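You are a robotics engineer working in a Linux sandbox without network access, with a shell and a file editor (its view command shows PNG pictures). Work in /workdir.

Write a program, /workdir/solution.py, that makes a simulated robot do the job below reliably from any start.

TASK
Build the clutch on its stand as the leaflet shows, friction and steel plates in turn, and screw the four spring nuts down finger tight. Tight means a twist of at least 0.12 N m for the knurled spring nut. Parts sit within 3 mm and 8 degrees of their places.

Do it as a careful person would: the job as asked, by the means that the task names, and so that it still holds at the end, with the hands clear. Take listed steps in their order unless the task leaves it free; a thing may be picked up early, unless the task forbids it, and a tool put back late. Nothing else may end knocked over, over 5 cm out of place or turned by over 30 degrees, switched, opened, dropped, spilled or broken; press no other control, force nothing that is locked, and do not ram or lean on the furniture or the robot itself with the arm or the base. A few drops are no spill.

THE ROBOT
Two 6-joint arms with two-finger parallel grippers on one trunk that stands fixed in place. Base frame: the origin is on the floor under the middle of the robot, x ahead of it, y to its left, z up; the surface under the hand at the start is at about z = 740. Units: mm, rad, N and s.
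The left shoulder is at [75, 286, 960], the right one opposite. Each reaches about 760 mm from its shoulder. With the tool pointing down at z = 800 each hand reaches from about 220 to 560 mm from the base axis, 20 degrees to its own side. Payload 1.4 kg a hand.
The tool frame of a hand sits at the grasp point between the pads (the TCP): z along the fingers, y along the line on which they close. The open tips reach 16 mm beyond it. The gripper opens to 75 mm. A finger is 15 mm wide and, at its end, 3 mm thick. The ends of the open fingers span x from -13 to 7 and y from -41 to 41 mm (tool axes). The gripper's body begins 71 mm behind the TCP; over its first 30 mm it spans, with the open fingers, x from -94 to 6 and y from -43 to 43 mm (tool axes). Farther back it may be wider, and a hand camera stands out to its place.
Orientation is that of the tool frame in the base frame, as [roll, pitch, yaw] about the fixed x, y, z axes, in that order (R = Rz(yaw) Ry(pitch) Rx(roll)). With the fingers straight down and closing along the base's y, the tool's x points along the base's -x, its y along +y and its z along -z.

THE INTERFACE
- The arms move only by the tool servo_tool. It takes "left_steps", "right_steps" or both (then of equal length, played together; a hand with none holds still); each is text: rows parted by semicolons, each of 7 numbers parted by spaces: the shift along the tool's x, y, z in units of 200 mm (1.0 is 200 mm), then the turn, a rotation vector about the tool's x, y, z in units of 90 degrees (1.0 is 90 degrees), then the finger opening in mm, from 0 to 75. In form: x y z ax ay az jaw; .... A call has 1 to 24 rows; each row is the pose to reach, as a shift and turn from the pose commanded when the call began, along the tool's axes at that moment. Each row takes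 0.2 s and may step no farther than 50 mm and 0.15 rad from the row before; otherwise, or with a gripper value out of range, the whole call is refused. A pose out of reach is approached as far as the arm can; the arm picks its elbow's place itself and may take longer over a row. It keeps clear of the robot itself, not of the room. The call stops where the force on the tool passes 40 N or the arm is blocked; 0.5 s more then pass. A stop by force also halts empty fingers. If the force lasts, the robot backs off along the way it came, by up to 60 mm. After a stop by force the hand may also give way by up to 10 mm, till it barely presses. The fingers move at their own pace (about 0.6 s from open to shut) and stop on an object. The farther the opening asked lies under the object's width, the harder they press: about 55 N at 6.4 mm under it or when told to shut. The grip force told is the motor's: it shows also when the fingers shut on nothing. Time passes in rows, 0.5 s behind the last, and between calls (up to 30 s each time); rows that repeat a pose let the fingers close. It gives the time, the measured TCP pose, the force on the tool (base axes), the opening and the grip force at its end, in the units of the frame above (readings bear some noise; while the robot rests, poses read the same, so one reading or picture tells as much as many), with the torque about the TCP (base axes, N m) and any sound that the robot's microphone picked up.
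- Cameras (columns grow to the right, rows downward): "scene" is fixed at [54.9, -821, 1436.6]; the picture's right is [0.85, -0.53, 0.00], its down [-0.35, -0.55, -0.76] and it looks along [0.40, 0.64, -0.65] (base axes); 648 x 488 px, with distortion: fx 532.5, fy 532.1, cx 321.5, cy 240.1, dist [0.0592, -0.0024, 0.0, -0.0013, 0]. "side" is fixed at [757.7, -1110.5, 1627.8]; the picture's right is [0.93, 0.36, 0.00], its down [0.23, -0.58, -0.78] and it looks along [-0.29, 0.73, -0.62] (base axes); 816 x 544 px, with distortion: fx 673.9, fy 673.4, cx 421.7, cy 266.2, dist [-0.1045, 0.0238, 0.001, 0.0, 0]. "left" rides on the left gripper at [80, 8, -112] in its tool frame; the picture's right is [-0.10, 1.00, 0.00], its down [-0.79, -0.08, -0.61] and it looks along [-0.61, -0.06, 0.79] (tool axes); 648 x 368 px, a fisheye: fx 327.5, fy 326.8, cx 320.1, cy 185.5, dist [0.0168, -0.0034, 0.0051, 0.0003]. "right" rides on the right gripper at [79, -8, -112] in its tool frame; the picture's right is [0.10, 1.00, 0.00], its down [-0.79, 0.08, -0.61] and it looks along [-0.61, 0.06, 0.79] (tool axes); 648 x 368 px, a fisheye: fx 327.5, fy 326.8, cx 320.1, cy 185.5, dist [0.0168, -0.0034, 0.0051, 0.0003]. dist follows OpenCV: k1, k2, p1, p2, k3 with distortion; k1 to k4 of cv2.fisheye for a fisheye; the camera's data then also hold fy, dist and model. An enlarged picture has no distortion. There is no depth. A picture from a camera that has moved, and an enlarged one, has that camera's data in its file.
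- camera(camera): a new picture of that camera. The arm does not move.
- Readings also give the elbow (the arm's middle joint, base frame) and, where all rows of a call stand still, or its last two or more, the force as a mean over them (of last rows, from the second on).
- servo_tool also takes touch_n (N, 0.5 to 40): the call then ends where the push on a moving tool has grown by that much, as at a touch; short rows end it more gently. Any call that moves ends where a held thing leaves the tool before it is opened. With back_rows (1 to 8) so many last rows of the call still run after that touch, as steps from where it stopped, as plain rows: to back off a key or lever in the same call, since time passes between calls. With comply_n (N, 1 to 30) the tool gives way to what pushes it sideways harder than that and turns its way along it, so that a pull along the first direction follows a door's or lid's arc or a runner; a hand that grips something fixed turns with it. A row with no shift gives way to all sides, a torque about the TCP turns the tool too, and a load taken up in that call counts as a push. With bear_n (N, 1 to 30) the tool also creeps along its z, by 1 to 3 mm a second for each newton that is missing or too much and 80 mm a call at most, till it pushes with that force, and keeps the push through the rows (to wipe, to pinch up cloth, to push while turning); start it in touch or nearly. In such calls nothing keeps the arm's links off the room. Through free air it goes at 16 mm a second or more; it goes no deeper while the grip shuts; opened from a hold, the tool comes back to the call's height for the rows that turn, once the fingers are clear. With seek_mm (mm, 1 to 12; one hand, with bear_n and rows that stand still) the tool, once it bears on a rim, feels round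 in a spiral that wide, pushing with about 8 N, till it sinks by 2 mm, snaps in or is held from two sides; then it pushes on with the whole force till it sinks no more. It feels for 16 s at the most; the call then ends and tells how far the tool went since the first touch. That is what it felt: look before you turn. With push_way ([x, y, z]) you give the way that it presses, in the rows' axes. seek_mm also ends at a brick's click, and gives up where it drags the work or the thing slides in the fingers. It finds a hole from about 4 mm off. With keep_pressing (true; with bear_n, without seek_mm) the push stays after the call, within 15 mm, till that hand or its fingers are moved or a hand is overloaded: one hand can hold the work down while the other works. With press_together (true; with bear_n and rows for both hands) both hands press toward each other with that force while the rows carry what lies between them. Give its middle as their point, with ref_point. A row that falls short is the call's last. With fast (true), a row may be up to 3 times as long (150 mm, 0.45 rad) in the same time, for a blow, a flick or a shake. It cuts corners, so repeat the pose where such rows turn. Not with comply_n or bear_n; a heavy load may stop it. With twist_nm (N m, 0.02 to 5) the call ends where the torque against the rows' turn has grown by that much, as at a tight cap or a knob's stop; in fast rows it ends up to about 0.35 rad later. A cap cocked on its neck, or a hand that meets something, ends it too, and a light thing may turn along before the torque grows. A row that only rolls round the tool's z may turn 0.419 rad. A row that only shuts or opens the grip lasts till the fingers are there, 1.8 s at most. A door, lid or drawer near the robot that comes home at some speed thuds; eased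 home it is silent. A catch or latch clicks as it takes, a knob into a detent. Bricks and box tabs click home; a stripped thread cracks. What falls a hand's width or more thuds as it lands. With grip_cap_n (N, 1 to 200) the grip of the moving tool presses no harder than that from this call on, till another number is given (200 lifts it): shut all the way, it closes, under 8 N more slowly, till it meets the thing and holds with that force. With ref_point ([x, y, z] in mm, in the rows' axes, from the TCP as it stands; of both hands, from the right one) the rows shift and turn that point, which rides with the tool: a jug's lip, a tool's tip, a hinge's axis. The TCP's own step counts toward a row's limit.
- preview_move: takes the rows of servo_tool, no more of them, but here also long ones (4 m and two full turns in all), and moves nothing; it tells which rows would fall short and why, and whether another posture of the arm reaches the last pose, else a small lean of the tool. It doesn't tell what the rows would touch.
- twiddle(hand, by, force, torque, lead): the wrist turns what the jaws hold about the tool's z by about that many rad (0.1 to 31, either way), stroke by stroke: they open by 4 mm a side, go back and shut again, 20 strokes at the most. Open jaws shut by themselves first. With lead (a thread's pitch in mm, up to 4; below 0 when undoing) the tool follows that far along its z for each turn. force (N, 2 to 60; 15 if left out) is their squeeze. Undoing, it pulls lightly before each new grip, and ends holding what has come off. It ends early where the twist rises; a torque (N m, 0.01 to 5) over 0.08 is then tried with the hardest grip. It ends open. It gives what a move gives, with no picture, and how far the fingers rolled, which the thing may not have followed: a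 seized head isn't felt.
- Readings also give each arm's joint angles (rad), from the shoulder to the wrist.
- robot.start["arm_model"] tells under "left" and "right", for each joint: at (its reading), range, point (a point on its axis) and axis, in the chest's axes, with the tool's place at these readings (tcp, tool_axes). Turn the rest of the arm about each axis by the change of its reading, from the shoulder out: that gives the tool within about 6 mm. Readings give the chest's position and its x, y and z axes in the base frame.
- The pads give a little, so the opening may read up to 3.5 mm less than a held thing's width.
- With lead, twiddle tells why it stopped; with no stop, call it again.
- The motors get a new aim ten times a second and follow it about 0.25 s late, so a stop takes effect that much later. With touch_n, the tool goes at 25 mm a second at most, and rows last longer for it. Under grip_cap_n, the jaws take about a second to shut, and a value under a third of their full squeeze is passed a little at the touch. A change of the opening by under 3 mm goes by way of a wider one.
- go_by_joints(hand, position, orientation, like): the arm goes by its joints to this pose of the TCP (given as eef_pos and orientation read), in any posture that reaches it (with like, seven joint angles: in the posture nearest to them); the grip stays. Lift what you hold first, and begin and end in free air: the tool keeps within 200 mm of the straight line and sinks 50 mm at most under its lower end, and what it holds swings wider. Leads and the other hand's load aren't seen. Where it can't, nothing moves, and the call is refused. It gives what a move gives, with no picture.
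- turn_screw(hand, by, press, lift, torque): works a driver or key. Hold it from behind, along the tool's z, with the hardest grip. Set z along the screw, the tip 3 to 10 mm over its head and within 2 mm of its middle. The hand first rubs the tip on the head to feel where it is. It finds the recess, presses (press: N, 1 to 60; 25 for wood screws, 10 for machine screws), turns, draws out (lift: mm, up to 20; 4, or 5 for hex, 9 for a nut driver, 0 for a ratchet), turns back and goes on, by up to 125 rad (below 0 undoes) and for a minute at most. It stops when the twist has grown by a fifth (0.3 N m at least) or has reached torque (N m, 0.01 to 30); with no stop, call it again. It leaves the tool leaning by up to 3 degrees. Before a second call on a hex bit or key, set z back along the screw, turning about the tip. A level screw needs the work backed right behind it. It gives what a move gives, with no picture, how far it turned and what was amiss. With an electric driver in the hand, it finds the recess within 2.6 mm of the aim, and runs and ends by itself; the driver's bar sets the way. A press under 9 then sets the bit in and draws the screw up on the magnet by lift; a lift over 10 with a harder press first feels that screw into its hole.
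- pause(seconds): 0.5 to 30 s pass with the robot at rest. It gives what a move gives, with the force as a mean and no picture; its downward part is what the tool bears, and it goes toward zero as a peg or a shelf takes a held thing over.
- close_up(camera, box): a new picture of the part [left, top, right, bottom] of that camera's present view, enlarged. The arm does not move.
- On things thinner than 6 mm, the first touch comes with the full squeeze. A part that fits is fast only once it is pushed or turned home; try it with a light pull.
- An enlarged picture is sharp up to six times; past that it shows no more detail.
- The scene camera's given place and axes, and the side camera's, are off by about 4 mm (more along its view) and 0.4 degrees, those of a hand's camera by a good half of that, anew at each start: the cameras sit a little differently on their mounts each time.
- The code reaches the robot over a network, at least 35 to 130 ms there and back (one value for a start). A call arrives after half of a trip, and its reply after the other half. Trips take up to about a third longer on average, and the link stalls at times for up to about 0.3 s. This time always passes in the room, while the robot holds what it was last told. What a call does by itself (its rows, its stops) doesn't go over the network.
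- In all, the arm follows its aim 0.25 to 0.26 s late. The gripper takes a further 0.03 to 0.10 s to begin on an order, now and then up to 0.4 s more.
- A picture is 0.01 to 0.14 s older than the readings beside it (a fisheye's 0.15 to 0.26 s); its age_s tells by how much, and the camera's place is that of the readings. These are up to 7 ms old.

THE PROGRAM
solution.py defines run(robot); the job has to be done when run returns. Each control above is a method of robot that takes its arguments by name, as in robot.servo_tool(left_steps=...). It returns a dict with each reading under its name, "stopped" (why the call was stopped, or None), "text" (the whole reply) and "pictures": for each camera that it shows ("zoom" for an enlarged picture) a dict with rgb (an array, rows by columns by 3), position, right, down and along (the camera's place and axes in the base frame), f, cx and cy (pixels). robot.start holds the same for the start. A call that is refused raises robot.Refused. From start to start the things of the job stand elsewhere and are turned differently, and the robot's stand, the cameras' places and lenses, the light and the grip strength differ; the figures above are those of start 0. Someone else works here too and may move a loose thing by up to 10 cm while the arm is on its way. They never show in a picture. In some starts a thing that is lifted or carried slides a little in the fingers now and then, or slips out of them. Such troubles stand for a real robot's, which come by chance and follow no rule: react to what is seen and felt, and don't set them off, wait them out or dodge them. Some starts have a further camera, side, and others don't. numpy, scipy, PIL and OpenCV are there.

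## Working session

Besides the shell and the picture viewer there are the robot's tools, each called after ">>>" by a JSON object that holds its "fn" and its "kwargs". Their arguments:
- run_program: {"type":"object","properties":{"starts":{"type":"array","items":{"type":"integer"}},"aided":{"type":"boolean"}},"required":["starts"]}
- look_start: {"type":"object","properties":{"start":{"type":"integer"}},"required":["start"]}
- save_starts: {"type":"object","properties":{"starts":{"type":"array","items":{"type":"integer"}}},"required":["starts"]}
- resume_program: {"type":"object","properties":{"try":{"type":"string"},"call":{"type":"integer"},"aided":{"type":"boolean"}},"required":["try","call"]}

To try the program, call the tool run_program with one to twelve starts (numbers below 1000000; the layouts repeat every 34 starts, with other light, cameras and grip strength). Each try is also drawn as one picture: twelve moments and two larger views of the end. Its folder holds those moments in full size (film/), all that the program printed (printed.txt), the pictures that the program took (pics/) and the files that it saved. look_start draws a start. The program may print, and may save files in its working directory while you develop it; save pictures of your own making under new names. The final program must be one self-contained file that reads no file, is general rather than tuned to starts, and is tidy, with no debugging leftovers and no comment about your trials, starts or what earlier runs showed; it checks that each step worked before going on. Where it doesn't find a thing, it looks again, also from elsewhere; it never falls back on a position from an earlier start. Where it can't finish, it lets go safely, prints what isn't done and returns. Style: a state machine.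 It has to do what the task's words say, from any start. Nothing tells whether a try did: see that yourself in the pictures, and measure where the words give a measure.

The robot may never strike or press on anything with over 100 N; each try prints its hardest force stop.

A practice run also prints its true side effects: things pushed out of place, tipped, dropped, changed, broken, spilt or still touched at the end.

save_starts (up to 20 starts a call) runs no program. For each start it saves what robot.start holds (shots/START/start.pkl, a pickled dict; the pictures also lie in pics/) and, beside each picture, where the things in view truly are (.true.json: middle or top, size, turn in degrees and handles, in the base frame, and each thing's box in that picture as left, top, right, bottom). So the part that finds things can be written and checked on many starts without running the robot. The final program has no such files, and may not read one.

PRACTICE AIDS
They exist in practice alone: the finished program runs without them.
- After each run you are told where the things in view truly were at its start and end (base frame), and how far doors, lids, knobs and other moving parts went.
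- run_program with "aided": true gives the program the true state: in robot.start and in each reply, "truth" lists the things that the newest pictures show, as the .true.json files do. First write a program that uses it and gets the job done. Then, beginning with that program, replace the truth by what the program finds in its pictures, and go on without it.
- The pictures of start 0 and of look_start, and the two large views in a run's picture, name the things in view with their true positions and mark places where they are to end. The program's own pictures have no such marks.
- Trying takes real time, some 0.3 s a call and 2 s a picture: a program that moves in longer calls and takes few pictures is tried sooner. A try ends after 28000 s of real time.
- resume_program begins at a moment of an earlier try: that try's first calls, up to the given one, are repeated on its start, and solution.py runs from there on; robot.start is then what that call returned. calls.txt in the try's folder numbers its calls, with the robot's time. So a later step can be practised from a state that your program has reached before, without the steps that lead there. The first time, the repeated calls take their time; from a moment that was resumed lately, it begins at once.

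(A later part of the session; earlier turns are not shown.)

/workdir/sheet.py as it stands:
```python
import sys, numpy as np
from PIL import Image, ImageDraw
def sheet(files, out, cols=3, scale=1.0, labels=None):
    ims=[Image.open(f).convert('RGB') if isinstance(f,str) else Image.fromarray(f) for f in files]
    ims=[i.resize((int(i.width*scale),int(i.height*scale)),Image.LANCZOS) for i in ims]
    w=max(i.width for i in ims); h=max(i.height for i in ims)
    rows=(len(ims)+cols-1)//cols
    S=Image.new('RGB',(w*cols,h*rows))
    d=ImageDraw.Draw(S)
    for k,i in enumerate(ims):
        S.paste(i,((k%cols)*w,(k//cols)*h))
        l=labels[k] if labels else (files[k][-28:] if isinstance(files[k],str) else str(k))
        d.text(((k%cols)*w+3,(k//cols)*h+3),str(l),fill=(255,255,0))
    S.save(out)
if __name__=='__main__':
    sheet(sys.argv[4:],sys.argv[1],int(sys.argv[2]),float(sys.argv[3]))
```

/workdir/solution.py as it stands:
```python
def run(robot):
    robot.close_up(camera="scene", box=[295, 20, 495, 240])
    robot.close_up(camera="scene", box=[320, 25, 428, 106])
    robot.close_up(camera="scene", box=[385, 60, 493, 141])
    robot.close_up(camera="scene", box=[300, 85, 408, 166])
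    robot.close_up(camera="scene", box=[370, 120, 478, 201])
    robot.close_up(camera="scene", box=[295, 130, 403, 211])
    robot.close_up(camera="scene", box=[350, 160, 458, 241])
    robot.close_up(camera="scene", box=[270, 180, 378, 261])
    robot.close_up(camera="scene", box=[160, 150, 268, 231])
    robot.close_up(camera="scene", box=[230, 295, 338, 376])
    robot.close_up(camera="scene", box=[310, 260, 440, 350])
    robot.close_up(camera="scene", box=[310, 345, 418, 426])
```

View /workdir/v/a.png

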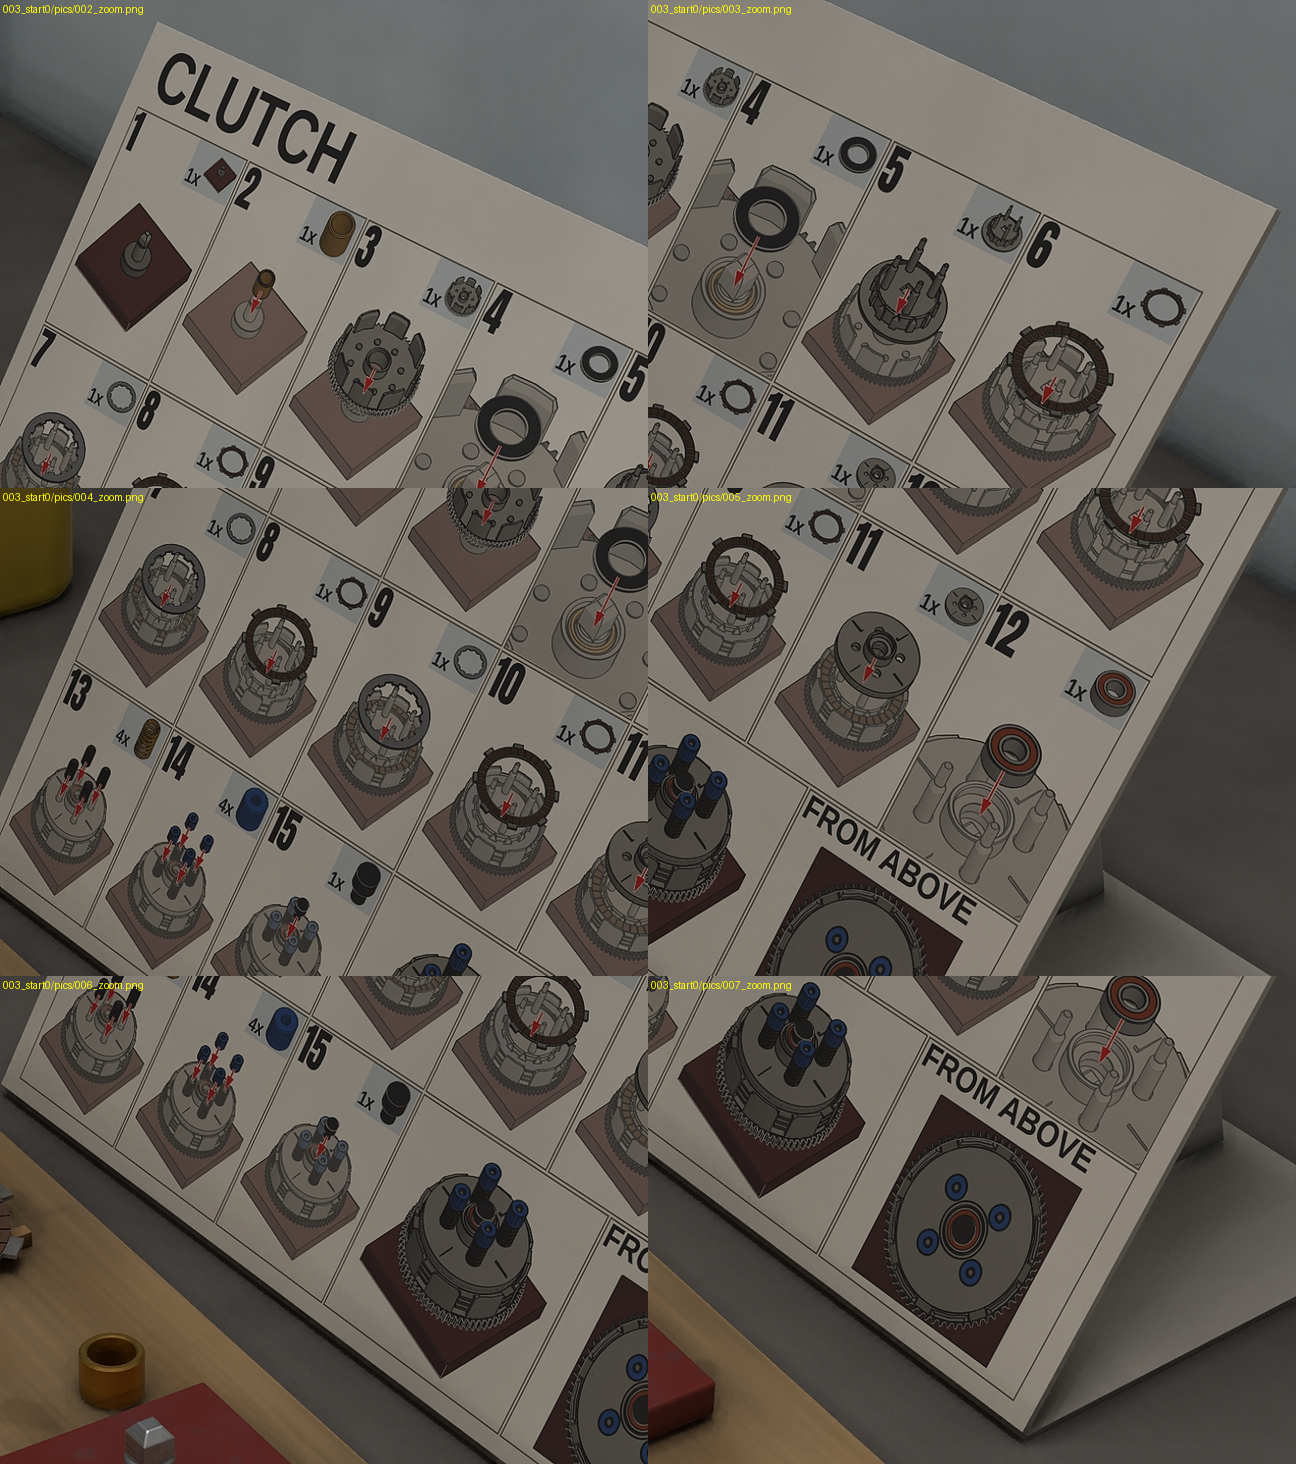

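```bash
cd /workdir; python3 sheet.py v/a.png 2 1.3 runs/003_start0/pics/0{08,09,10,11,12}_zoom.png; cat > tr.py <<'EOF'
import json,glob,sys
def truth(s):
    T={}
    for f in sorted(glob.glob(f'shots/{s}/pics/*.true.json')):
        for t in json.load(open(f))['things']:
            T[(t['name'],tuple(t['centre']))]=t
    return list(T.values())
if __name__=='__main__':
    for s in range(34):
        T=truth(s)
        print('---',s)
        print('; '.join(f"{t['name'].replace('clutch ','')[:6]} {int(t['centre'][0])},{int(t['centre'][1])},{int(t['centre'][2])} y{int(t['yaw'])}"+(f" TILT{t['tilt']}" if t['tilt'] else '') for t in sorted(T,key=lambda t:t['name'])))
EOF
python3 tr.py
```

```text
--- 0
bronze 540,-20,759 y-179; basket 357,105,764 y-90; hub 295,-331,776 y158; spring 240,56,750 y-15; spring 434,-346,760 y-107; spring 416,-311,760 y-122; spring 437,-245,760 y157; fricti 513,105,758 y-90; fricti 513,250,758 y-90; fricti 357,250,758 y-90; lifter 418,-388,760 y16; pressu 542,-334,759 y31; releas 247,-58,744 y67; steel  513,-470,758 y-90; steel  357,-470,758 y-90; thrust 313,2,758 y-90
--- 1
bronze 554,44,759 y83; basket 457,155,764 y-90; hub 457,-275,776 y-90; spring 355,-68,750 y-109; spring 378,-239,760 y59; spring 338,-133,750 y119; spring 501,-89,760 y-80; fricti 613,155,758 y-90; fricti 613,300,758 y-90; fricti 457,300,758 y-90; lifter 512,-125,760 y57; pressu 636,-263,759 y-108; releas 645,-156,754 y-35; steel  613,-420,758 y-90; steel  457,-420,758 y-90; thrust 413,52,758 y-90
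--- 2
bronze 363,-153,759 y131; basket 357,155,764 y-90; hub 326,-247,776 y-178; spring 413,-52,760 y-32; spring 367,-92,760 y92; spring 296,-110,760 y22; spring 604,-366,750 y-169; fricti 513,155,758 y-90; fricti 513,300,758 y-90; fricti 357,300,758 y-90; lifter 646,-78,748 y93 TILT76; pressu 532,-271,759 y-164; releas 252,-160,744 y169; steel  513,-420,758 y-90; steel  357,-420,758 y-90; thrust 313,52,758 y-90
--- 3
bronze 396,-143,759 y9; basket 357,55,764 y-90; hub 341,-394,776 y-80; spring 254,-1,750 y63; spring 253,31,750 y-68; spring 253,71,750 y13; spring 577,-334,760 y8; fricti 513,55,758 y-90; fricti 513,200,758 y-90; fricti 357,200,758 y-90; lifter 382,-277,760 y70; pressu 490,-288,759 y175; releas 271,-508,752 y163 TILT43; steel  513,-520,758 y-90; steel  357,-520,758 y-90; thrust 313,-48,758 y-90
--- 4
bronze 264,-219,754 y95 TILT34; basket 357,105,764 y-90; hub 291,-327,776 y145; spring 260,151,750 y95; spring 390,-124,760 y8; spring 245,24,750 y-149; spring 289,-155,760 y-64; fricti 513,105,758 y-90; fricti 513,250,758 y-90; fricti 357,250,758 y-90; lifter 555,-213,760 y16; pressu 494,-297,759 y87; releas 471,-18,754 y-131; steel  513,-470,758 y-90; steel  357,-470,758 y-90; thrust 313,2,758 y-90
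--- 5
bronze 387,-57,759 y54; basket 307,55,764 y-90; hub 307,-375,776 y-90; spring 210,57,750 y-101; spring 206,-336,747 y91 TILT90; spring 531,-75,760 y51; spring 489,-252,760 y117; fricti 463,55,758 y-90; fricti 463,200,758 y-90; fricti 307,200,758 y-90; lifter 404,-287,760 y-121; pressu 466,-395,759 y171; releas 222,-427,752 y118 TILT45; steel  463,-520,758 y-90; steel  307,-520,758 y-90; thrust 263,-48,758 y-90
--- 6
bronze 293,63,749 y-130; basket 424,118,764 y174; hub 397,-323,776 y149; spring 315,179,750 y-76; spring 298,-219,750 y-69; spring 644,-178,760 y64; spring 577,-243,760 y-94; fricti 563,105,758 y-90; fricti 563,250,758 y-90; fricti 407,250,758 y-90; lifter 603,-9,760 y-97; pressu 563,-325,759 y-90; releas 294,-331,744 y-169; steel  563,-470,758 y-90; steel  407,-470,758 y-90; thrust 363,2,758 y-90
--- 7
bronze 352,23,749 y13; basket 457,55,764 y-90; hub 457,-375,776 y-90; spring 641,-52,760 y-85; spring 353,-75,747 y-91 TILT90; spring 339,-59,750 y-54; spring 359,-226,750 y-142; fricti 613,55,758 y-90; fricti 613,200,758 y-90; fricti 457,200,758 y-90; lifter 686,-340,760 y-110; pressu 613,-375,759 y-90; releas 517,-294,754 y17; steel  613,-520,758 y-90; steel  457,-520,758 y-90; thrust 413,-48,758 y-90
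--- 8
bronze 564,123,752 y-88 TILT90; basket 330,55,764 y-94; hub 290,-338,776 y-84; spring 323,-201,760 y39; spring 207,-283,750 y-18; spring 380,-246,760 y-26; spring 446,-297,760 y-150; fricti 463,55,758 y-90; fricti 463,200,758 y-90; fricti 307,200,758 y-90; lifter 492,-371,760 y75; pressu 243,-151,759 y-89; releas 321,-251,754 y84; steel  463,-520,758 y-90; steel  307,-520,758 y-90; thrust 263,-48,758 y-90
--- 9
bronze 311,-290,749 y179; basket 407,5,764 y-90; hub 407,-425,776 y-90; spring 298,-257,747 y-90 TILT90; spring 327,99,760 y3; spring 443,-106,760 y-28; spring 362,-299,760 y-118; fricti 563,5,758 y-90; fricti 563,150,758 y-90; fricti 407,150,758 y-90; lifter 585,-105,760 y-30; pressu 596,-447,759 y174; releas 451,-217,754 y-122; steel  563,-570,758 y-90; steel  407,-570,758 y-90; thrust 363,-98,758 y-90
--- 10
bronze 390,-218,759 y-5; basket 457,55,764 y-90; hub 433,-381,776 y167; spring 532,-43,760 y-128; spring 341,71,750 y81; spring 424,-298,760 y180; spring 448,-184,760 y140; fricti 613,55,758 y-90; fricti 613,200,758 y-90; fricti 457,200,758 y-90; lifter 341,-84,750 y1; pressu 633,-390,759 y16; releas 686,-57,754 y19; steel  613,-520,758 y-90; steel  457,-520,758 y-90; thrust 413,-48,758 y-90
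--- 11
bronze 261,-213,749 y-131; basket 357,155,764 y-90; hub 355,-249,776 y170; spring 380,-145,760 y-123; spring 246,-172,750 y-111; spring 435,-177,760 y2; spring 306,-7,760 y24; fricti 513,155,758 y-90; fricti 513,300,758 y-90; fricti 357,300,758 y-90; lifter 401,-27,760 y-23; pressu 513,-275,759 y-90; releas 376,70,754 y-178; steel  513,-420,758 y-90; steel  357,-420,758 y-90; thrust 313,52,758 y-90
--- 12
bronze 551,-36,759 y-116; basket 359,64,764 y-98; hub 407,-375,776 y-90; spring 605,-64,760 y22; spring 457,-60,760 y18; spring 301,-252,750 y-16; spring 418,-257,760 y29; fricti 563,55,758 y-90; fricti 563,200,758 y-90; fricti 407,200,758 y-90; lifter 337,-170,760 y-67; pressu 586,-403,759 y88; releas 621,-256,754 y-104; steel  563,-520,758 y-90; steel  407,-520,758 y-90; thrust 363,-48,758 y-90
--- 13
bronze 251,219,752 y-93 TILT90; basket 357,155,764 y-90; hub 357,-275,776 y-90; spring 324,-126,760 y-43; spring 263,-66,750 y-133; spring 418,-201,760 y75; spring 444,63,760 y-131; fricti 513,155,758 y-90; fricti 513,300,758 y-90; fricti 357,300,758 y-90; lifter 357,-26,760 y147; pressu 525,-278,759 y37; releas 542,-172,754 y84; steel  513,-420,758 y-90; steel  357,-420,758 y-90; thrust 313,52,758 y-90
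--- 14
bronze 255,-251,749 y144; basket 357,55,764 y-90; hub 334,-378,776 y93; spring 256,-305,750 y87; spring 551,-28,760 y147; spring 352,-42,760 y-108; spring 471,-307,760 y-176; fricti 513,55,758 y-90; fricti 513,200,758 y-90; fricti 357,200,758 y-90; lifter 414,-290,760 y-146; pressu 496,-393,759 y-68; releas 286,-180,754 y-9; steel  513,-520,758 y-90; steel  357,-520,758 y-90; thrust 313,-48,758 y-90
--- 15
bronze 298,-149,749 y-41; basket 407,5,764 y-90; hub 413,-449,776 y11; spring 385,-187,760 y167; spring 307,-467,750 y-55; spring 380,-366,760 y-168; spring 401,-331,760 y114; fricti 563,5,758 y-90; fricti 563,150,758 y-90; fricti 407,150,758 y-90; lifter 430,-163,760 y-158; pressu 581,-369,759 y-29; releas 316,-291,750 y-145 TILT28; steel  563,-570,758 y-90; steel  407,-570,758 y-90; thrust 363,-98,758 y-90
--- 16
bronze 500,-140,759 y-66; basket 407,205,764 y-90; hub 407,-225,776 y-90; spring 305,-22,750 y58; spring 547,-151,760 y-160; spring 316,42,750 y89; spring 644,-242,760 y-38; fricti 563,205,758 y-90; fricti 563,350,758 y-90; fricti 407,350,758 y-90; lifter 298,88,750 y-110; pressu 563,-225,759 y-90; releas 640,-137,754 y30; steel  563,-370,758 y-90; steel  407,-370,758 y-90; thrust 363,102,758 y-90
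--- 17
bronze 314,-212,753 y-72 TILT32; basket 407,105,764 y-90; hub 407,-325,776 y-90; spring 640,116,760 y-99; spring 668,-236,747 y-91 TILT90; spring 417,-191,760 y85; spring 494,7,760 y-107; fricti 563,105,758 y-90; fricti 563,250,758 y-90; fricti 407,250,758 y-90; lifter 359,-141,760 y92; pressu 542,-329,759 y-15; releas 322,-323,752 y7 TILT43; steel  563,-470,758 y-90; steel  407,-470,758 y-90; thrust 363,2,758 y-90
--- 18
bronze 259,88,749 y158; basket 357,55,764 y-90; hub 357,-375,776 y-90; spring 283,-309,760 y83; spring 257,-18,747 y89 TILT90; spring 402,-153,760 y-37; spring 290,-176,760 y14; fricti 513,55,758 y-90; fricti 513,200,758 y-90; fricti 357,200,758 y-90; lifter 416,-87,760 y-14; pressu 521,-331,759 y138; releas 248,-183,744 y-155; steel  513,-520,758 y-90; steel  357,-520,758 y-90; thrust 313,-48,758 y-90
--- 19
bronze 611,-47,752 y91 TILT90; basket 357,105,764 y-90; hub 357,-325,776 y-90; spring 610,133,750 y130; spring 280,-354,760 y-13; spring 405,-153,760 y-128; spring 241,-176,750 y34; fricti 513,105,758 y-90; fricti 513,250,758 y-90; fricti 357,250,758 y-90; lifter 531,-216,760 y-58; pressu 489,-313,759 y-4; releas 249,-301,744 y-68; steel  513,-470,758 y-90; steel  357,-470,758 y-90; thrust 313,2,758 y-90
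--- 20
bronze 355,-343,752 y-92 TILT90; basket 457,-45,764 y-90; hub 392,-479,776 y38; spring 432,-224,760 y-67; spring 578,-347,760 y-124; spring 365,-11,750 y74; spring 387,-250,760 y-61; fricti 613,-45,758 y-90; fricti 613,100,758 y-90; fricti 457,100,758 y-90; lifter 458,-144,760 y9; pressu 594,-443,759 y-58; releas 424,-710,750 y-156 TILT27; steel  613,-620,758 y-90; steel  457,-620,758 y-90; thrust 413,-148,758 y-90
--- 21
bronze 610,38,752 y-88 TILT90; basket 357,55,764 y-90; hub 343,-382,776 y-25; spring 589,-37,760 y53; spring 390,-233,760 y-24; spring 539,-256,760 y-95; spring 450,-40,760 y35; fricti 513,55,758 y-90; fricti 513,200,758 y-90; fricti 357,200,758 y-90; lifter 243,-59,750 y-149; pressu 504,-329,759 y-4; releas 547,-423,754 y117; steel  513,-520,758 y-90; steel  357,-520,758 y-90; thrust 313,-48,758 y-90
--- 22
bronze 341,-238,759 y178; basket 407,55,764 y-90; hub 330,-344,776 y151; spring 470,-125,760 y-9; spring 317,49,750 y163; spring 309,106,750 y121; spring 392,-164,760 y44; fricti 563,55,758 y-90; fricti 563,200,758 y-90; fricti 407,200,758 y-90; lifter 497,-62,760 y142; pressu 592,-381,759 y-109; releas 562,-43,754 y89; steel  563,-520,758 y-90; steel  407,-520,758 y-90; thrust 363,-48,758 y-90
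--- 23
bronze 228,-408,759 y102; basket 263,-40,764 y-14; hub 307,-475,776 y-90; spring 565,-384,747 y90 TILT90; spring 351,-189,760 y171; spring 396,-398,760 y161; spring 365,-132,760 y123; fricti 463,-45,758 y-90; fricti 463,100,758 y-90; fricti 307,100,758 y-90; lifter 533,-191,760 y-86; pressu 490,-474,759 y-96; releas 444,-359,754 y-30; steel  463,-620,758 y-90; steel  307,-620,758 y-90; thrust 263,-148,758 y-90
--- 24
bronze 538,1,759 y-179; basket 407,105,764 y-90; hub 341,-346,776 y-15; spring 581,-239,760 y-5; spring 472,-379,760 y54; spring 333,-135,760 y89; spring 581,-396,760 y-170; fricti 563,105,758 y-90; fricti 563,250,758 y-90; fricti 407,250,758 y-90; lifter 453,-303,760 y139; pressu 563,-325,759 y-90; releas 449,-180,754 y92; steel  563,-470,758 y-90; steel  407,-470,758 y-90; thrust 363,2,758 y-90
--- 25
bronze 306,-188,749 y153; basket 407,155,764 y-90; hub 429,-301,776 y2; spring 658,185,750 y106; spring 605,-149,760 y44; spring 328,-349,760 y164; spring 475,-223,760 y114; fricti 563,155,758 y-90; fricti 563,300,758 y-90; fricti 407,300,758 y-90; lifter 423,-178,760 y-71; pressu 562,-255,759 y79; releas 621,31,754 y156; steel  563,-420,758 y-90; steel  407,-420,758 y-90; thrust 363,52,758 y-90
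--- 26
bronze 452,-158,759 y-168; basket 407,155,764 y-90; hub 434,-282,776 y100; spring 430,-82,760 y-75; spring 462,38,760 y155; spring 627,25,760 y12; spring 379,-29,760 y-5; fricti 563,155,758 y-90; fricti 563,300,758 y-90; fricti 407,300,758 y-90; lifter 315,62,750 y-39; pressu 587,-293,759 y158; releas 530,-192,754 y60; steel  563,-420,758 y-90; steel  407,-420,758 y-90; thrust 363,52,758 y-90
--- 27
bronze 474,-353,759 y-145; basket 357,-45,764 y-90; hub 311,-461,776 y1; spring 588,-125,760 y-13; spring 593,-435,760 y128; spring 241,-262,750 y-146; spring 440,-154,760 y153; fricti 513,-45,758 y-90; fricti 513,100,758 y-90; fricti 357,100,758 y-90; lifter 519,-133,760 y-133; pressu 484,-450,759 y89; releas 245,-189,744 y29; steel  513,-620,758 y-90; steel  357,-620,758 y-90; thrust 313,-148,758 y-90
--- 28
bronze 249,-82,749 y-60; basket 357,55,764 y-90; hub 282,-349,776 y67; spring 555,-291,760 y-51; spring 439,-374,760 y113; spring 239,69,750 y117; spring 434,-507,760 y38; fricti 513,55,758 y-90; fricti 513,200,758 y-90; fricti 357,200,758 y-90; lifter 241,-35,750 y-89; pressu 513,-375,759 y-90; releas 260,-196,744 y51; steel  513,-520,758 y-90; steel  357,-520,758 y-90; thrust 313,-48,758 y-90
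--- 29
bronze 329,-88,759 y90; basket 407,155,764 y-90; hub 407,-275,776 y-90; spring 298,197,750 y-82; spring 302,-257,750 y-169; spring 301,-161,747 y86 TILT90; spring 509,76,760 y52; fricti 563,155,758 y-90; fricti 563,300,758 y-90; fricti 407,300,758 y-90; lifter 298,-223,750 y-93 TILT180; pressu 585,-209,759 y22; releas 319,-398,751 y95 TILT35; steel  563,-420,758 y-90; steel  407,-420,758 y-90; thrust 363,52,758 y-90
--- 30
bronze 297,72,749 y-122; basket 407,105,764 y-90; hub 360,-326,776 y-54; spring 654,-53,750 y-161; spring 292,-86,750 y-31; spring 534,-252,760 y-57; spring 402,-34,760 y-11; fricti 563,105,758 y-90; fricti 563,250,758 y-90; fricti 407,250,758 y-90; lifter 578,-197,760 y-22; pressu 563,-325,759 y-90; releas 642,-237,754 y-52; steel  563,-470,758 y-90; steel  407,-470,758 y-90; thrust 363,2,758 y-90
--- 31
bronze 612,-9,752 y90 TILT90; basket 357,55,764 y-90; hub 300,-366,776 y-164; spring 352,-42,760 y-81; spring 417,-98,760 y-66; spring 534,-296,760 y55; spring 604,-70,750 y157; fricti 513,55,758 y-90; fricti 513,200,758 y-90; fricti 357,200,758 y-90; lifter 453,-52,760 y-158; pressu 486,-387,759 y-63; releas 259,-40,744 y-97; steel  513,-520,758 y-90; steel  357,-520,758 y-90; thrust 313,-48,758 y-90
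--- 32
bronze 537,-308,759 y-72; basket 357,5,764 y-90; hub 377,-437,776 y174; spring 497,-323,760 y-40; spring 247,-49,747 y92 TILT90; spring 415,-179,760 y-42; spring 321,-155,760 y148; fricti 513,5,758 y-90; fricti 513,150,758 y-90; fricti 357,150,758 y-90; lifter 417,-250,760 y171; pressu 535,-432,759 y120; releas 250,-512,744 y14; steel  513,-570,758 y-90; steel  357,-570,758 y-90; thrust 313,-98,758 y-90
--- 33
bronze 195,150,749 y-71; basket 307,55,764 y-90; hub 256,-366,776 y89; spring 213,-86,750 y-102; spring 277,-294,760 y-80; spring 358,-174,760 y24; spring 236,-213,760 y-63; fricti 463,55,758 y-90; fricti 463,200,758 y-90; fricti 307,200,758 y-90; lifter 345,-398,760 y-66; pressu 463,-375,759 y-90; releas 297,-239,754 y-141; steel  463,-520,758 y-90; steel  307,-520,758 y-90; thrust 263,-48,758 y-90
```

View /workdir/v/a.png

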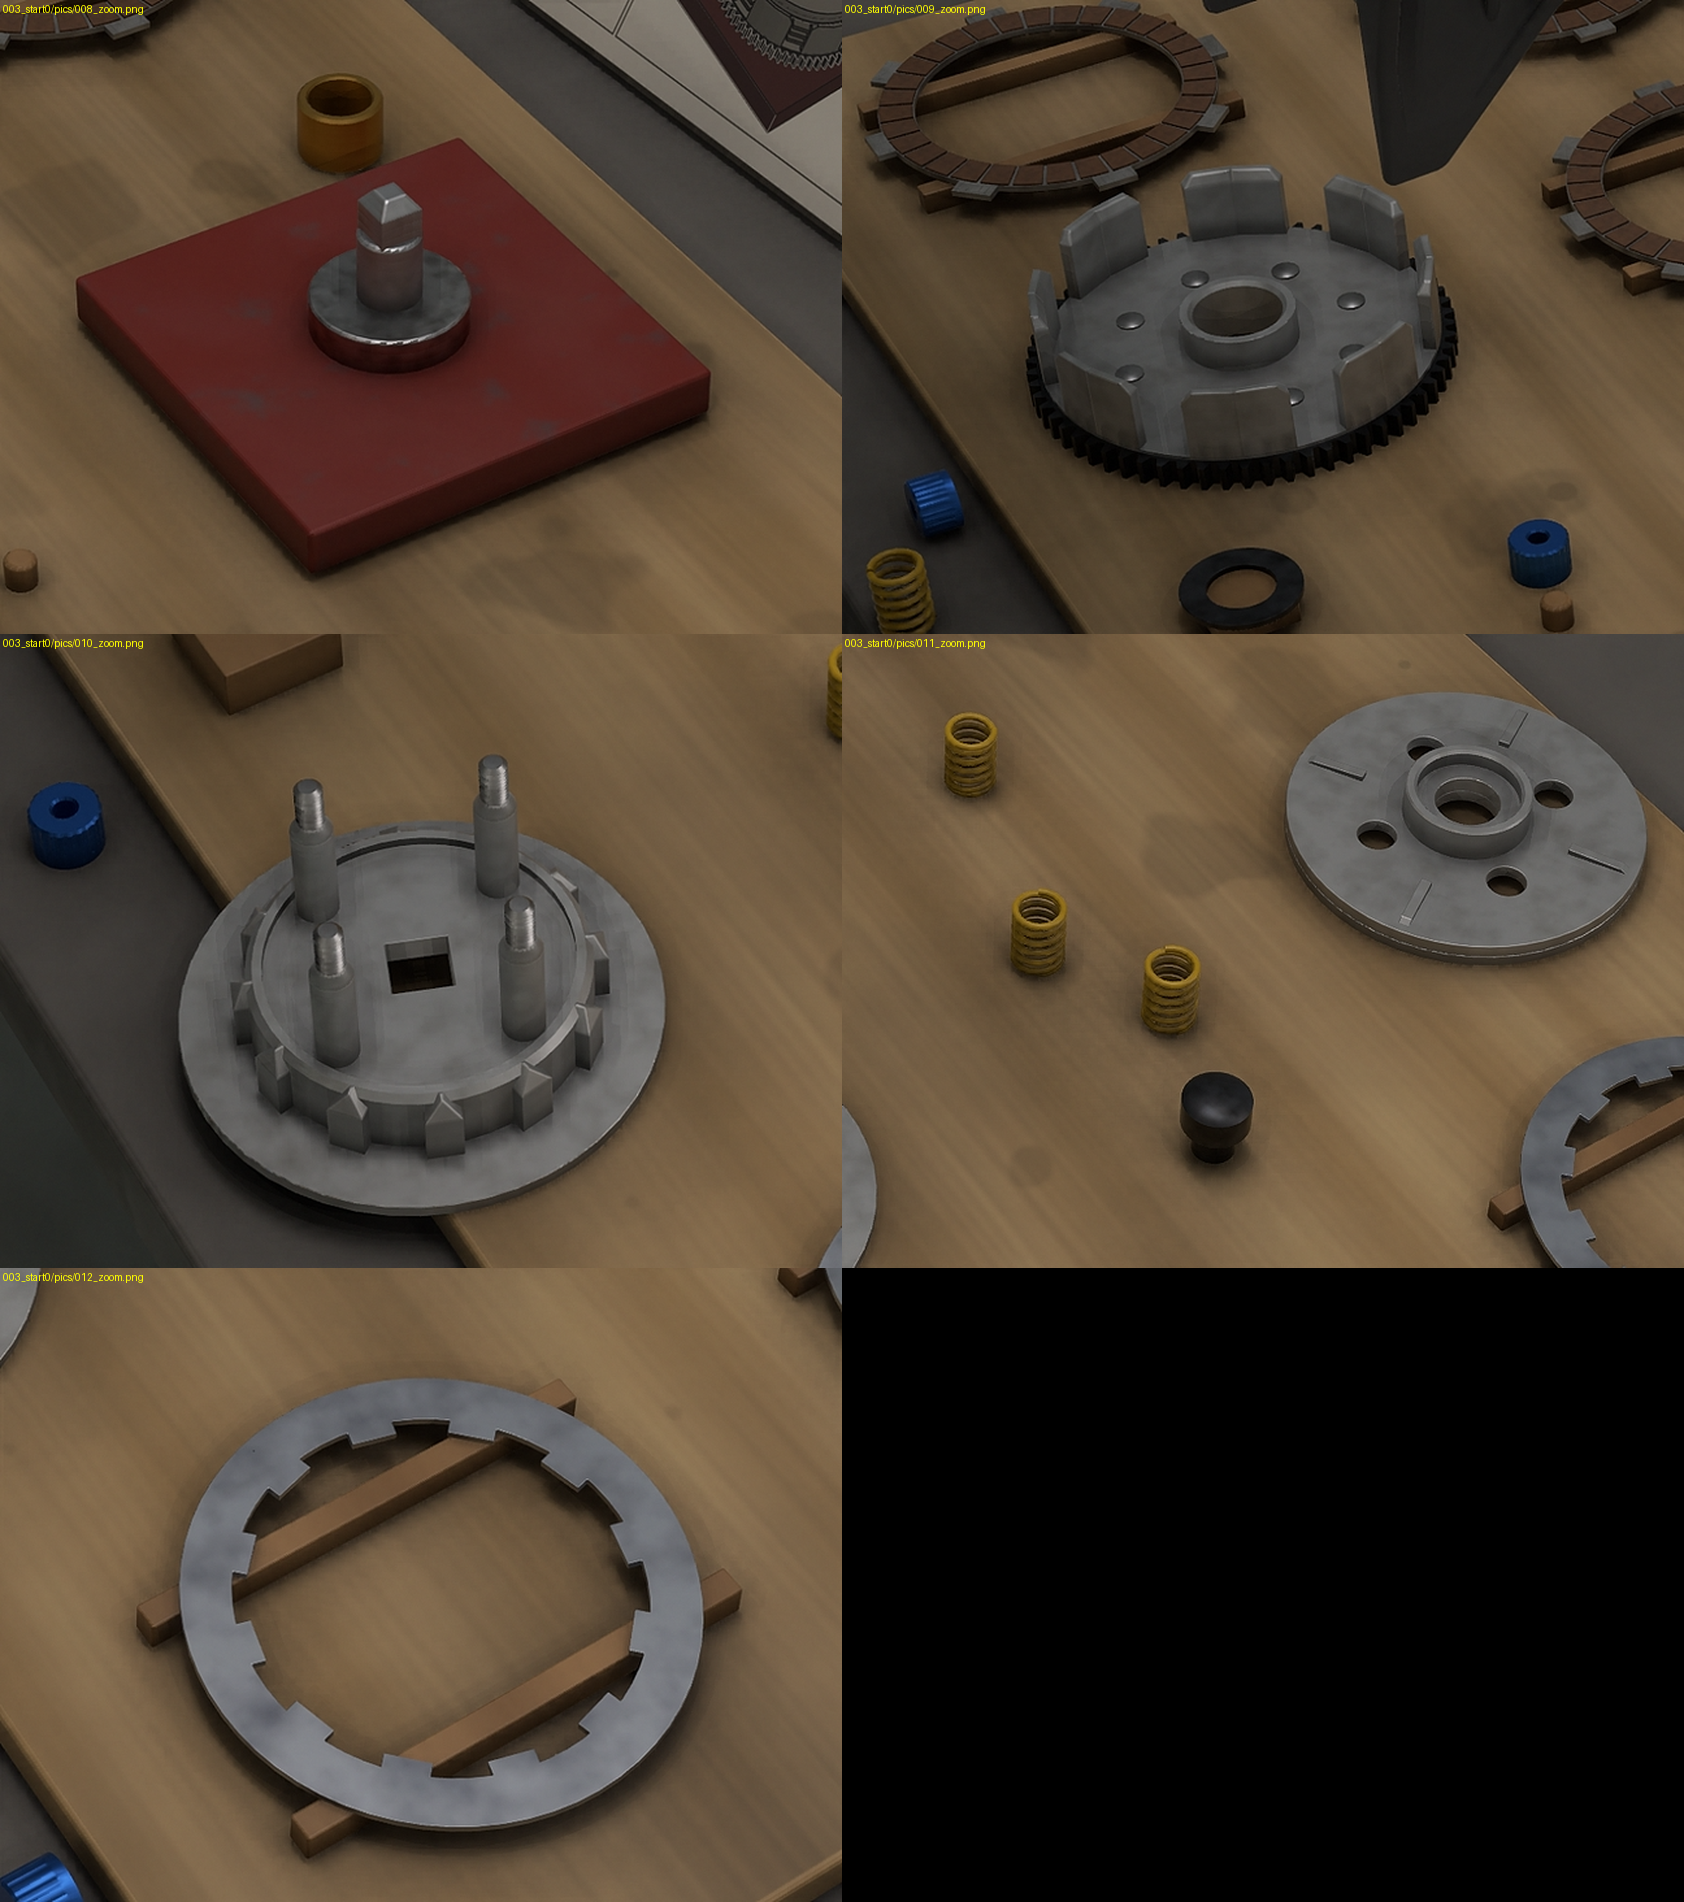

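```bash
cd /workdir; cat > base.py <<'EOF'
import pickle, json, numpy as np, cv2
from scipy.spatial.transform import Rotation as Rot
np.set_printoptions(precision=2,suppress=True,linewidth=180)
def start(s): return pickle.load(open(f'shots/{s}/start.pkl','rb'))
def loadpic(f):
    p=json.load(open(f[:-4]+'.json')); p['rgb']=cv2.imread(f)[:,:,::-1].copy(); return p
def camR(p): return np.array([p['right'],p['down'],p['along']],float).T
def ray(p,uv):
    uv=np.asarray(uv,float).reshape(-1,1,2)
    K=np.array([[p['f'],0,p['cx']],[0,p.get('fy',p['f']),p['cy']],[0,0,1.]])
    if p.get('model')=='fisheye': n=cv2.fisheye.undistortPoints(uv,K,np.array(p['dist'],float))
    else: n=cv2.undistortPoints(uv,K,np.array(p.get('dist',[0,0,0,0,0]),float))
    d=np.c_[n.reshape(-1,2),np.ones(len(n))]@camR(p).T
    return d/np.linalg.norm(d,axis=1,keepdims=True)
def onplane(p,uv,z):
    d=ray(p,uv); o=np.array(p['position'],float)
    return o+d*((z-o[2])/d[:,2:3])
EOF
python3 -c "
from base import *
for s in range(34):
    S=start(s); m=S['arm_model']
    print(s,S['chest position'],list(S['pictures']),S['pictures']['scene']['position'],S['pictures']['scene']['f'],S['pictures']['scene']['rgb'].shape,S['left_eef_pos'],S['right_eef_pos'],S['pictures']['left']['f'],S['pictures']['left']['rgb'].shape,S['pictures']['left']['model'])
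p=loadpic('runs/003_start0/pics/008_zoom.png'); print({k:v for k,v in p.items() if k!='rgb'},p['rgb'].shape)
print(onplane(p,np.array([[77,278],[460,140],[710,373],[310,533]])/1.3,762))
print(onplane(p,np.array([[390,296]])/1.3,772))
"; cat runs/003_start0/pics/00[12]_zoom.json
```

```text
0 [-0.0, 0.2, 960.1] ['scene', 'right', 'left', 'side'] [  54.9 -821.  1436.6] 532.5 (488, 648, 3) [264.1, 65.2, 971.4] [290.2, -165.0, 1022.5] 327.5 (368, 648, 3) fisheye
1 [-0.1, 0.0, 960.0] ['scene', 'right', 'left', 'side'] [  47.4 -891.6 1143. ] 651.5 (488, 648, 3) [343.8, 191.0, 971.0] [280.4, -436.1, 1020.1] 327.5 (368, 648, 3) fisheye
2 [-0.0, -0.1, 960.0] ['scene', 'right', 'left', 'side'] [ 691.1 -108.7 1802.1] 619.1 (488, 648, 3) [330.8, 216.8, 970.4] [317.2, -106.2, 971.1] 327.5 (368, 648, 3) fisheye
3 [0.0, -0.3, 960.1] ['scene', 'right', 'left', 'side'] [  50.4 -138.3 1828.2] 541.8 (488, 648, 3) [300.4, 146.3, 971.7] [303.0, -138.2, 999.1] 327.5 (368, 648, 3) fisheye
4 [0.1, -0.0, 960.0] ['scene', 'right', 'left', 'side'] [ 650.1 -195.8 1822.2] 651.5 (488, 648, 3) [258.4, 83.3, 994.8] [295.9, -151.5, 970.0] 327.5 (368, 648, 3) fisheye
5 [0.2, 0.0, 960.0] ['scene', 'right', 'left', 'side'] [ 102.6 -890.1 1497.3] 572.4 (488, 648, 3) [270.4, 43.3, 992.4] [340.1, -199.3, 970.7] 327.5 (368, 648, 3) fisheye
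6 [0.1, -0.1, 960.1] ['scene', 'right', 'left', 'side'] [ 239.1 -916.9 1402.7] 567.2 (488, 648, 3) [301.9, 140.4, 970.7] [316.7, -106.7, 971.6] 327.5 (368, 648, 3) fisheye
7 [0.1, -0.1, 960.0] ['scene', 'right', 'left', 'side'] [ 163.7 -251.7 1830.7] 587.7 (488, 648, 3) [303.6, 139.5, 1013.3] [269.3, -452.8, 968.1] 327.5 (368, 648, 3) fisheye
8 [-0.1, -0.0, 960.1] ['scene', 'right', 'left', 'side'] [ 659.  -203.1 1798.3] 644.7 (488, 648, 3) [266.0, 57.5, 998.6] [295.6, -155.2, 970.8] 327.5 (368, 648, 3) fisheye
9 [0.1, 0.1, 959.9] ['scene', 'right', 'left', 'side'] [  81.5 -830.7 1574. ] 558.3 (488, 648, 3) [268.2, 57.0, 971.2] [294.8, -262.0, 970.6] 327.5 (368, 648, 3) fisheye
10 [0.0, 0.1, 960.0] ['scene', 'right', 'left', 'side'] [ 380.5  627.7 1462.1] 549.3 (488, 648, 3) [267.9, 62.4, 970.8] [251.0, -478.6, 990.7] 327.5 (368, 648, 3) fisheye
11 [-0.1, -0.1, 959.9] ['scene', 'right', 'left', 'side'] [  77.3 -857.2 1397. ] 591.3 (488, 648, 3) [305.3, 132.7, 971.2] [310.5, -118.2, 970.8] 327.5 (368, 648, 3) fisheye
12 [-0.0, 0.1, 960.0] ['scene', 'right', 'left', 'side'] [ 229.7  -43.7 1830.4] 651.5 (488, 648, 3) [268.8, 51.4, 971.0] [345.0, -194.2, 970.7] 327.5 (368, 648, 3) fisheye
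13 [-0.1, 0.0, 960.0] ['scene', 'right', 'left', 'side'] [ 190.2 -124.9 1866.3] 575.3 (488, 648, 3) [321.4, 229.3, 969.9] [302.9, -393.7, 970.0] 327.5 (368, 648, 3) fisheye
14 [0.2, 0.2, 960.0] ['scene', 'right', 'left', 'side'] [ 697.5 -231.9 1802.2] 518.4 (488, 648, 3) [315.6, 106.4, 971.4] [305.5, -128.9, 970.7] 327.5 (368, 648, 3) fisheye
15 [0.2, 0.0, 960.0] ['scene', 'right', 'left', 'side'] [  69.4 -992.4 1376.7] 603.3 (488, 648, 3) [272.2, 32.7, 971.6] [300.9, -254.5, 970.1] 327.5 (368, 648, 3) fisheye
16 [-0.1, 0.0, 960.1] ['scene', 'right', 'left', 'side'] [ 190.8 -535.4 1663. ] 581.5 (488, 648, 3) [291.8, 160.5, 1005.8] [265.8, -462.7, 969.2] 327.5 (368, 648, 3) fisheye
17 [-0.0, -0.0, 960.0] ['scene', 'right', 'left', 'side'] [ 901.   140.4 1685.7] 562.0 (488, 648, 3) [256.6, 90.2, 1024.6] [303.1, -137.5, 971.0] 327.5 (368, 648, 3) fisheye
18 [0.1, -0.1, 959.9] ['scene', 'right', 'left', 'side'] [  185.1 -1061.3  1175.7] 619.0 (488, 648, 3) [262.6, 72.4, 1020.6] [302.1, -139.5, 970.5] 327.5 (368, 648, 3) fisheye
19 [-0.1, -0.1, 959.8] ['scene', 'right', 'left', 'side'] [ 476.4 -101.8 1859.7] 624.9 (488, 648, 3) [312.7, 109.1, 970.5] [302.1, -140.1, 970.5] 327.5 (368, 648, 3) fisheye
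20 [-0.0, 0.0, 960.0] ['scene', 'right', 'left', 'side'] [ 813.5 -245.9 1784.8] 581.7 (488, 648, 3) [271.7, -14.1, 972.9] [347.6, -306.7, 970.5] 327.5 (368, 648, 3) fisheye
21 [0.0, 0.1, 960.1] ['scene', 'right', 'left', 'side'] [ 750.3 -228.6 1778.4] 649.3 (488, 648, 3) [266.1, 57.3, 971.1] [287.9, -168.0, 1016.0] 327.5 (368, 648, 3) fisheye
22 [0.1, 0.1, 960.0] ['scene', 'right', 'left', 'side'] [  150.4 -1065.6  1087. ] 651.5 (488, 648, 3) [264.6, 63.0, 999.6] [344.8, -194.8, 970.8] 327.5 (368, 648, 3) fisheye
23 [-0.1, 0.1, 960.0] ['scene', 'right', 'left', 'side'] [ 638.3 -141.1 1801.6] 597.4 (488, 648, 3) [273.3, -18.4, 972.2] [284.2, -272.7, 970.2] 327.5 (368, 648, 3) fisheye
24 [-0.0, 0.1, 960.1] ['scene', 'right', 'left', 'side'] [ 962.3 -688.7 1424.7] 514.7 (488, 648, 3) [264.1, 72.1, 970.6] [241.9, -484.2, 969.2] 327.5 (368, 648, 3) fisheye
25 [0.1, -0.1, 960.1] ['scene', 'right', 'left', 'side'] [ 173.2 -241.6 1834.5] 542.4 (488, 648, 3) [335.4, 208.3, 971.3] [278.0, -439.9, 970.0] 327.5 (368, 648, 3) fisheye
26 [0.0, -0.1, 960.1] ['scene', 'right', 'left', 'side'] [ 137.3 -865.1 1278.8] 578.7 (488, 648, 3) [307.4, 127.7, 971.1] [291.3, -162.3, 1030.9] 327.5 (368, 648, 3) fisheye
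27 [-0.2, -0.1, 960.0] ['scene', 'right', 'left', 'side'] [  52.1 -788.7 1615.8] 558.2 (488, 648, 3) [272.8, 24.5, 972.2] [281.2, -275.6, 970.1] 327.5 (368, 648, 3) fisheye
28 [-0.0, -0.1, 960.2] ['scene', 'right', 'left', 'side'] [ 136.8 -910.2 1478. ] 551.9 (488, 648, 3) [269.6, 51.2, 971.2] [279.3, -182.2, 1022.4] 327.5 (368, 648, 3) fisheye
29 [-0.1, -0.0, 960.0] ['scene', 'right', 'left', 'side'] [ 877.9  545.2 1474.6] 528.0 (488, 648, 3) [312.7, 113.7, 996.1] [313.0, -113.5, 971.1] 327.5 (368, 648, 3) fisheye
30 [0.0, 0.0, 959.8] ['scene', 'right', 'left', 'side'] [ 261.6 -252.1 1858.6] 594.5 (488, 648, 3) [291.0, 162.9, 1030.7] [263.8, -459.7, 968.6] 327.5 (368, 648, 3) fisheye
31 [0.1, -0.0, 960.1] ['scene', 'right', 'left', 'side'] [ 684.4   49.9 1781. ] 614.0 (488, 648, 3) [265.1, 73.5, 970.9] [337.5, -204.0, 971.2] 327.5 (368, 648, 3) fisheye
32 [0.2, 0.1, 960.0] ['scene', 'right', 'left', 'side'] [  14.3 -741.6 1621.2] 585.1 (488, 648, 3) [267.9, 56.8, 971.3] [308.7, -244.9, 1023.6] 327.5 (368, 648, 3) fisheye
33 [-0.1, 0.2, 960.1] ['scene', 'right', 'left', 'side'] [ -84.4 -734.1 1588.1] 599.1 (488, 648, 3) [314.1, 116.2, 970.6] [341.8, -194.8, 970.5] 327.5 (368, 648, 3) fisheye
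{'position': [54.9, -821.0, 1436.6], 'right': [0.8462, -0.5328, 0.0], 'down': [-0.3476, -0.5521, -0.7578], 'along': [0.4038, 0.6413, -0.6524], 'f': 3197.9, 'cx': 308.8, 'cy': 361.4, 'age_s': 0.091} (488, 648, 3)
[[ 441.46  -47.06  762.  ]
 [ 559.81  -49.23  762.  ]
 [ 559.4  -167.8   762.  ]
 [ 440.92 -166.    762.  ]]
[[ 500.32 -108.07  772.  ]]
{"position": [54.9, -821.0, 1436.6], "right": [0.8462, -0.5328, 0.0], "down": [-0.3476, -0.5521, -0.7578], "along": [0.4038, 0.6413, -0.6524], "f": 1191.1, "cx": 160.5, "cy": 487.7, "age_s": 0.106}{"position": [54.9, -821.0, 1436.6], "right": [0.8462, -0.5328, 0.0], "down": [-0.3476, -0.5521, -0.7578], "along": [0.4038, 0.6413, -0.6524], "f": 3212.4, "cx": 8.7, "cy": 1289.6, "age_s": 0.109}
```

```bash
cd /workdir; mkdir -p exp; cat > exp/core0.py <<'EOF'
import numpy as np, cv2, pickle, time
from scipy.spatial.transform import Rotation as Rot
np.set_printoptions(precision=2,suppress=True,linewidth=180)
J6=[0,1,3,4,5,6]
def pose(R,p):
    T=np.eye(4); T[:3,:3]=R; T[:3,3]=p; return T
def rotv(v): return cv2.Rodrigues(np.asarray(v,float))[0]
def vrot(R): return Rot.from_matrix(R).as_rotvec()
def down(p,yaw=0,tilt=0,lean=0):
    return pose(rotv([0,0,np.radians(yaw)])@rotv([0,-np.radians(tilt),0])@rotv([np.radians(lean),0,0])@np.diag([-1.,1,-1]),p)
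class Chain:
    def __init__(s,m):
        s.q0=np.array(m['at'])[J6]; s.lim=np.array(m['range'])[J6]
        s.pt=np.array(m['point'])[J6]+[0,0,960]; s.ax=np.array(m['axis'])[J6]; s.ax/=np.linalg.norm(s.ax,axis=1,keepdims=True)
        s.T0=pose(Rot.from_matrix(np.array(m['tool_axes']).T).as_matrix(),np.array(m['tcp'])+[0,0,960])
    def frames(s,q):
        R=np.eye(3); t=np.zeros(3); P=[];A=[]
        for i in range(6):
            P.append(R@s.pt[i]+t); A.append(R@s.ax[i])
            r=rotv(s.ax[i]*(q[i]-s.q0[i])); t=t+R@(s.pt[i]-r@s.pt[i]); R=R@r
        return pose(R,t)@s.T0,np.array(P),np.array(A)
    def fk(s,q): return s.frames(q)[0]
    def ik(s,T,q):
        q=np.array(q,float)
        for _ in range(60):
            F,P,A=s.frames(q)
            e=np.r_[T[:3,3]-F[:3,3],200*vrot(T[:3,:3]@F[:3,:3].T)]
            if np.abs(e).max()<0.01: return q
            J=np.r_[np.cross(A,F[:3,3]-P).T,200*A.T]
            d=np.linalg.solve(J.T@J+4*np.eye(6),J.T@e); d*=min(1,0.4/np.abs(d).max())
            q=np.clip(q+d,s.lim[:,0],s.lim[:,1])
        return None
LOG=[]
class Arm:
    def __init__(s,robot,side):
        s.robot=robot; s.side=side; s.ch=Chain(robot.start['arm_model'][side]); s.take(robot.start); s.cmd=s.T.copy(); s.jaw=75
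    def take(s,r):
        s.r=r; h=s.side
        s.T=pose(Rot.from_euler('xyz',r[h+'_orientation']).as_matrix(),r[h+'_eef_pos']); s.q=np.array(r[h+'_joint angles'])[J6]
        s.F=np.array(r[h+'_ft_force']); s.M=np.array(r[h+'_ft_torque']); s.open=r[h+'_opening']
    def rows(s,Ts,jaws=None,**kw):
        inv=np.linalg.inv(s.cmd); out=[]
        for k,T in enumerate(Ts):
            D=inv@T
            out.append(' '.join('%.6f'%x for x in np.r_[D[:3,3]/200,vrot(D[:3,:3])/(np.pi/2),s.jaw if jaws is None else jaws[k]]))
        r=s.robot.servo_tool(**{s.side+'_steps':'; '.join(out)},**kw)
        s.take(r); s.cmd=Ts[-1].copy()
        if jaws is not None: s.jaw=jaws[-1]
        LOG.append(dict(side=s.side,cmd=s.cmd.copy(),T=s.T.copy(),q=s.q.copy(),F=s.F,M=s.M,t=r['t'],stopped=r['stopped'],kind='move'))
        if r['stopped']: print('stopped',r['stopped'])
        return r
    def go(s,T,step=40,**kw):
        A=s.cmd.copy(); w=vrot(A[:3,:3].T@T[:3,:3]); d=T[:3,3]-A[:3,3]
        n=int(max(1,np.ceil(np.linalg.norm(d)/step),np.ceil(np.linalg.norm(w)/0.14)))
        Ts=[pose(A[:3,:3]@rotv(w*k/n),A[:3,3]+d*k/n) for k in range(1,n+1)]
        for i in range(0,n,24): r=s.rows(Ts[i:i+24],**kw)
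        return r
    def err(s): return np.r_[s.T[:3,3]-s.cmd[:3,3],np.degrees(vrot(s.T[:3,:3]@s.cmd[:3,:3].T))]
def project(p,X):
    R=np.array([p['right'],p['down'],p['along']],float); c=(np.atleast_2d(X)-p['position'])@R.T
    K=np.array([[p['f'],0,p['cx']],[0,p.get('fy',p['f']),p['cy']],[0,0,1.]])
    if p.get('model')=='fisheye': return cv2.fisheye.projectPoints(c.reshape(-1,1,3),np.zeros(3),np.zeros(3),K,np.array(p['dist'],float))[0].reshape(-1,2)
    return cv2.projectPoints(c,np.zeros(3),np.zeros(3),K,np.array(p.get('dist',[0]*5),float))[0].reshape(-1,2)
EOF
cat exp/core0.py > solution.py; cat >> solution.py <<'EOF'
def run(robot):
    R=Arm(robot,'right'); L=Arm(robot,'left')
    t0=time.time()
    r=L.go(down([300,300,980]))
    print(time.time()-t0, r.keys(), type(r['pictures']), list(r['pictures'].keys())); print(r['text'])
    t0=time.time()
    r=R.go(down([450,-130,900],yaw=20))
    print(time.time()-t0,R.err(),R.ch.fk(R.q)[:3,3]-R.T[:3,3])
    r=robot.pause(seconds=1); R.take(r); print('pause',R.err(),r['text'])
    t0=time.time()
    r=robot.camera(camera='right'); print(time.time()-t0,r['text'])
    p=r['pictures']['right']
    r=robot.close_up(camera='right',box=[200,80,440,260]); print(r['text'],{k:v for k,v in r['pictures']['zoom'].items() if k!='rgb'},r['pictures']['zoom']['rgb'].shape)
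    r=robot.close_up(camera='right',box=[0,0,120,60]); print({k:v for k,v in r['pictures']['zoom'].items() if k!='rgb'},r['pictures']['zoom']['rgb'].shape)
    sc=robot.start['pictures']['scene']
    u=project(sc,R.T[:3,3]+[0,0,60])[0]
    robot.close_up(camera='scene',box=[int(u[0]-100),int(u[1]-75),int(u[0]+100),int(u[1]+75)])
    base=R.cmd.copy()
    for ax in range(3):
        for d in [1,2,3,4,6,8,10,9,8,7,6,4,2,0,-2,-4,0]:
            T=base.copy(); T[ax,3]+=d
            R.go(T); qc=R.ch.ik(R.cmd,R.q)
            print(ax,d,R.T[:3,3]-base[:3,3],R.err(),np.degrees(R.q-qc),R.F,R.M)
    print(time.time()-t0)
    print(robot.preview_move(right_steps='-2 0 0 0 0 0 75')['text'])
    pickle.dump(LOG,open('log.pkl','wb'))
EOF
```

```text
(no output)
```

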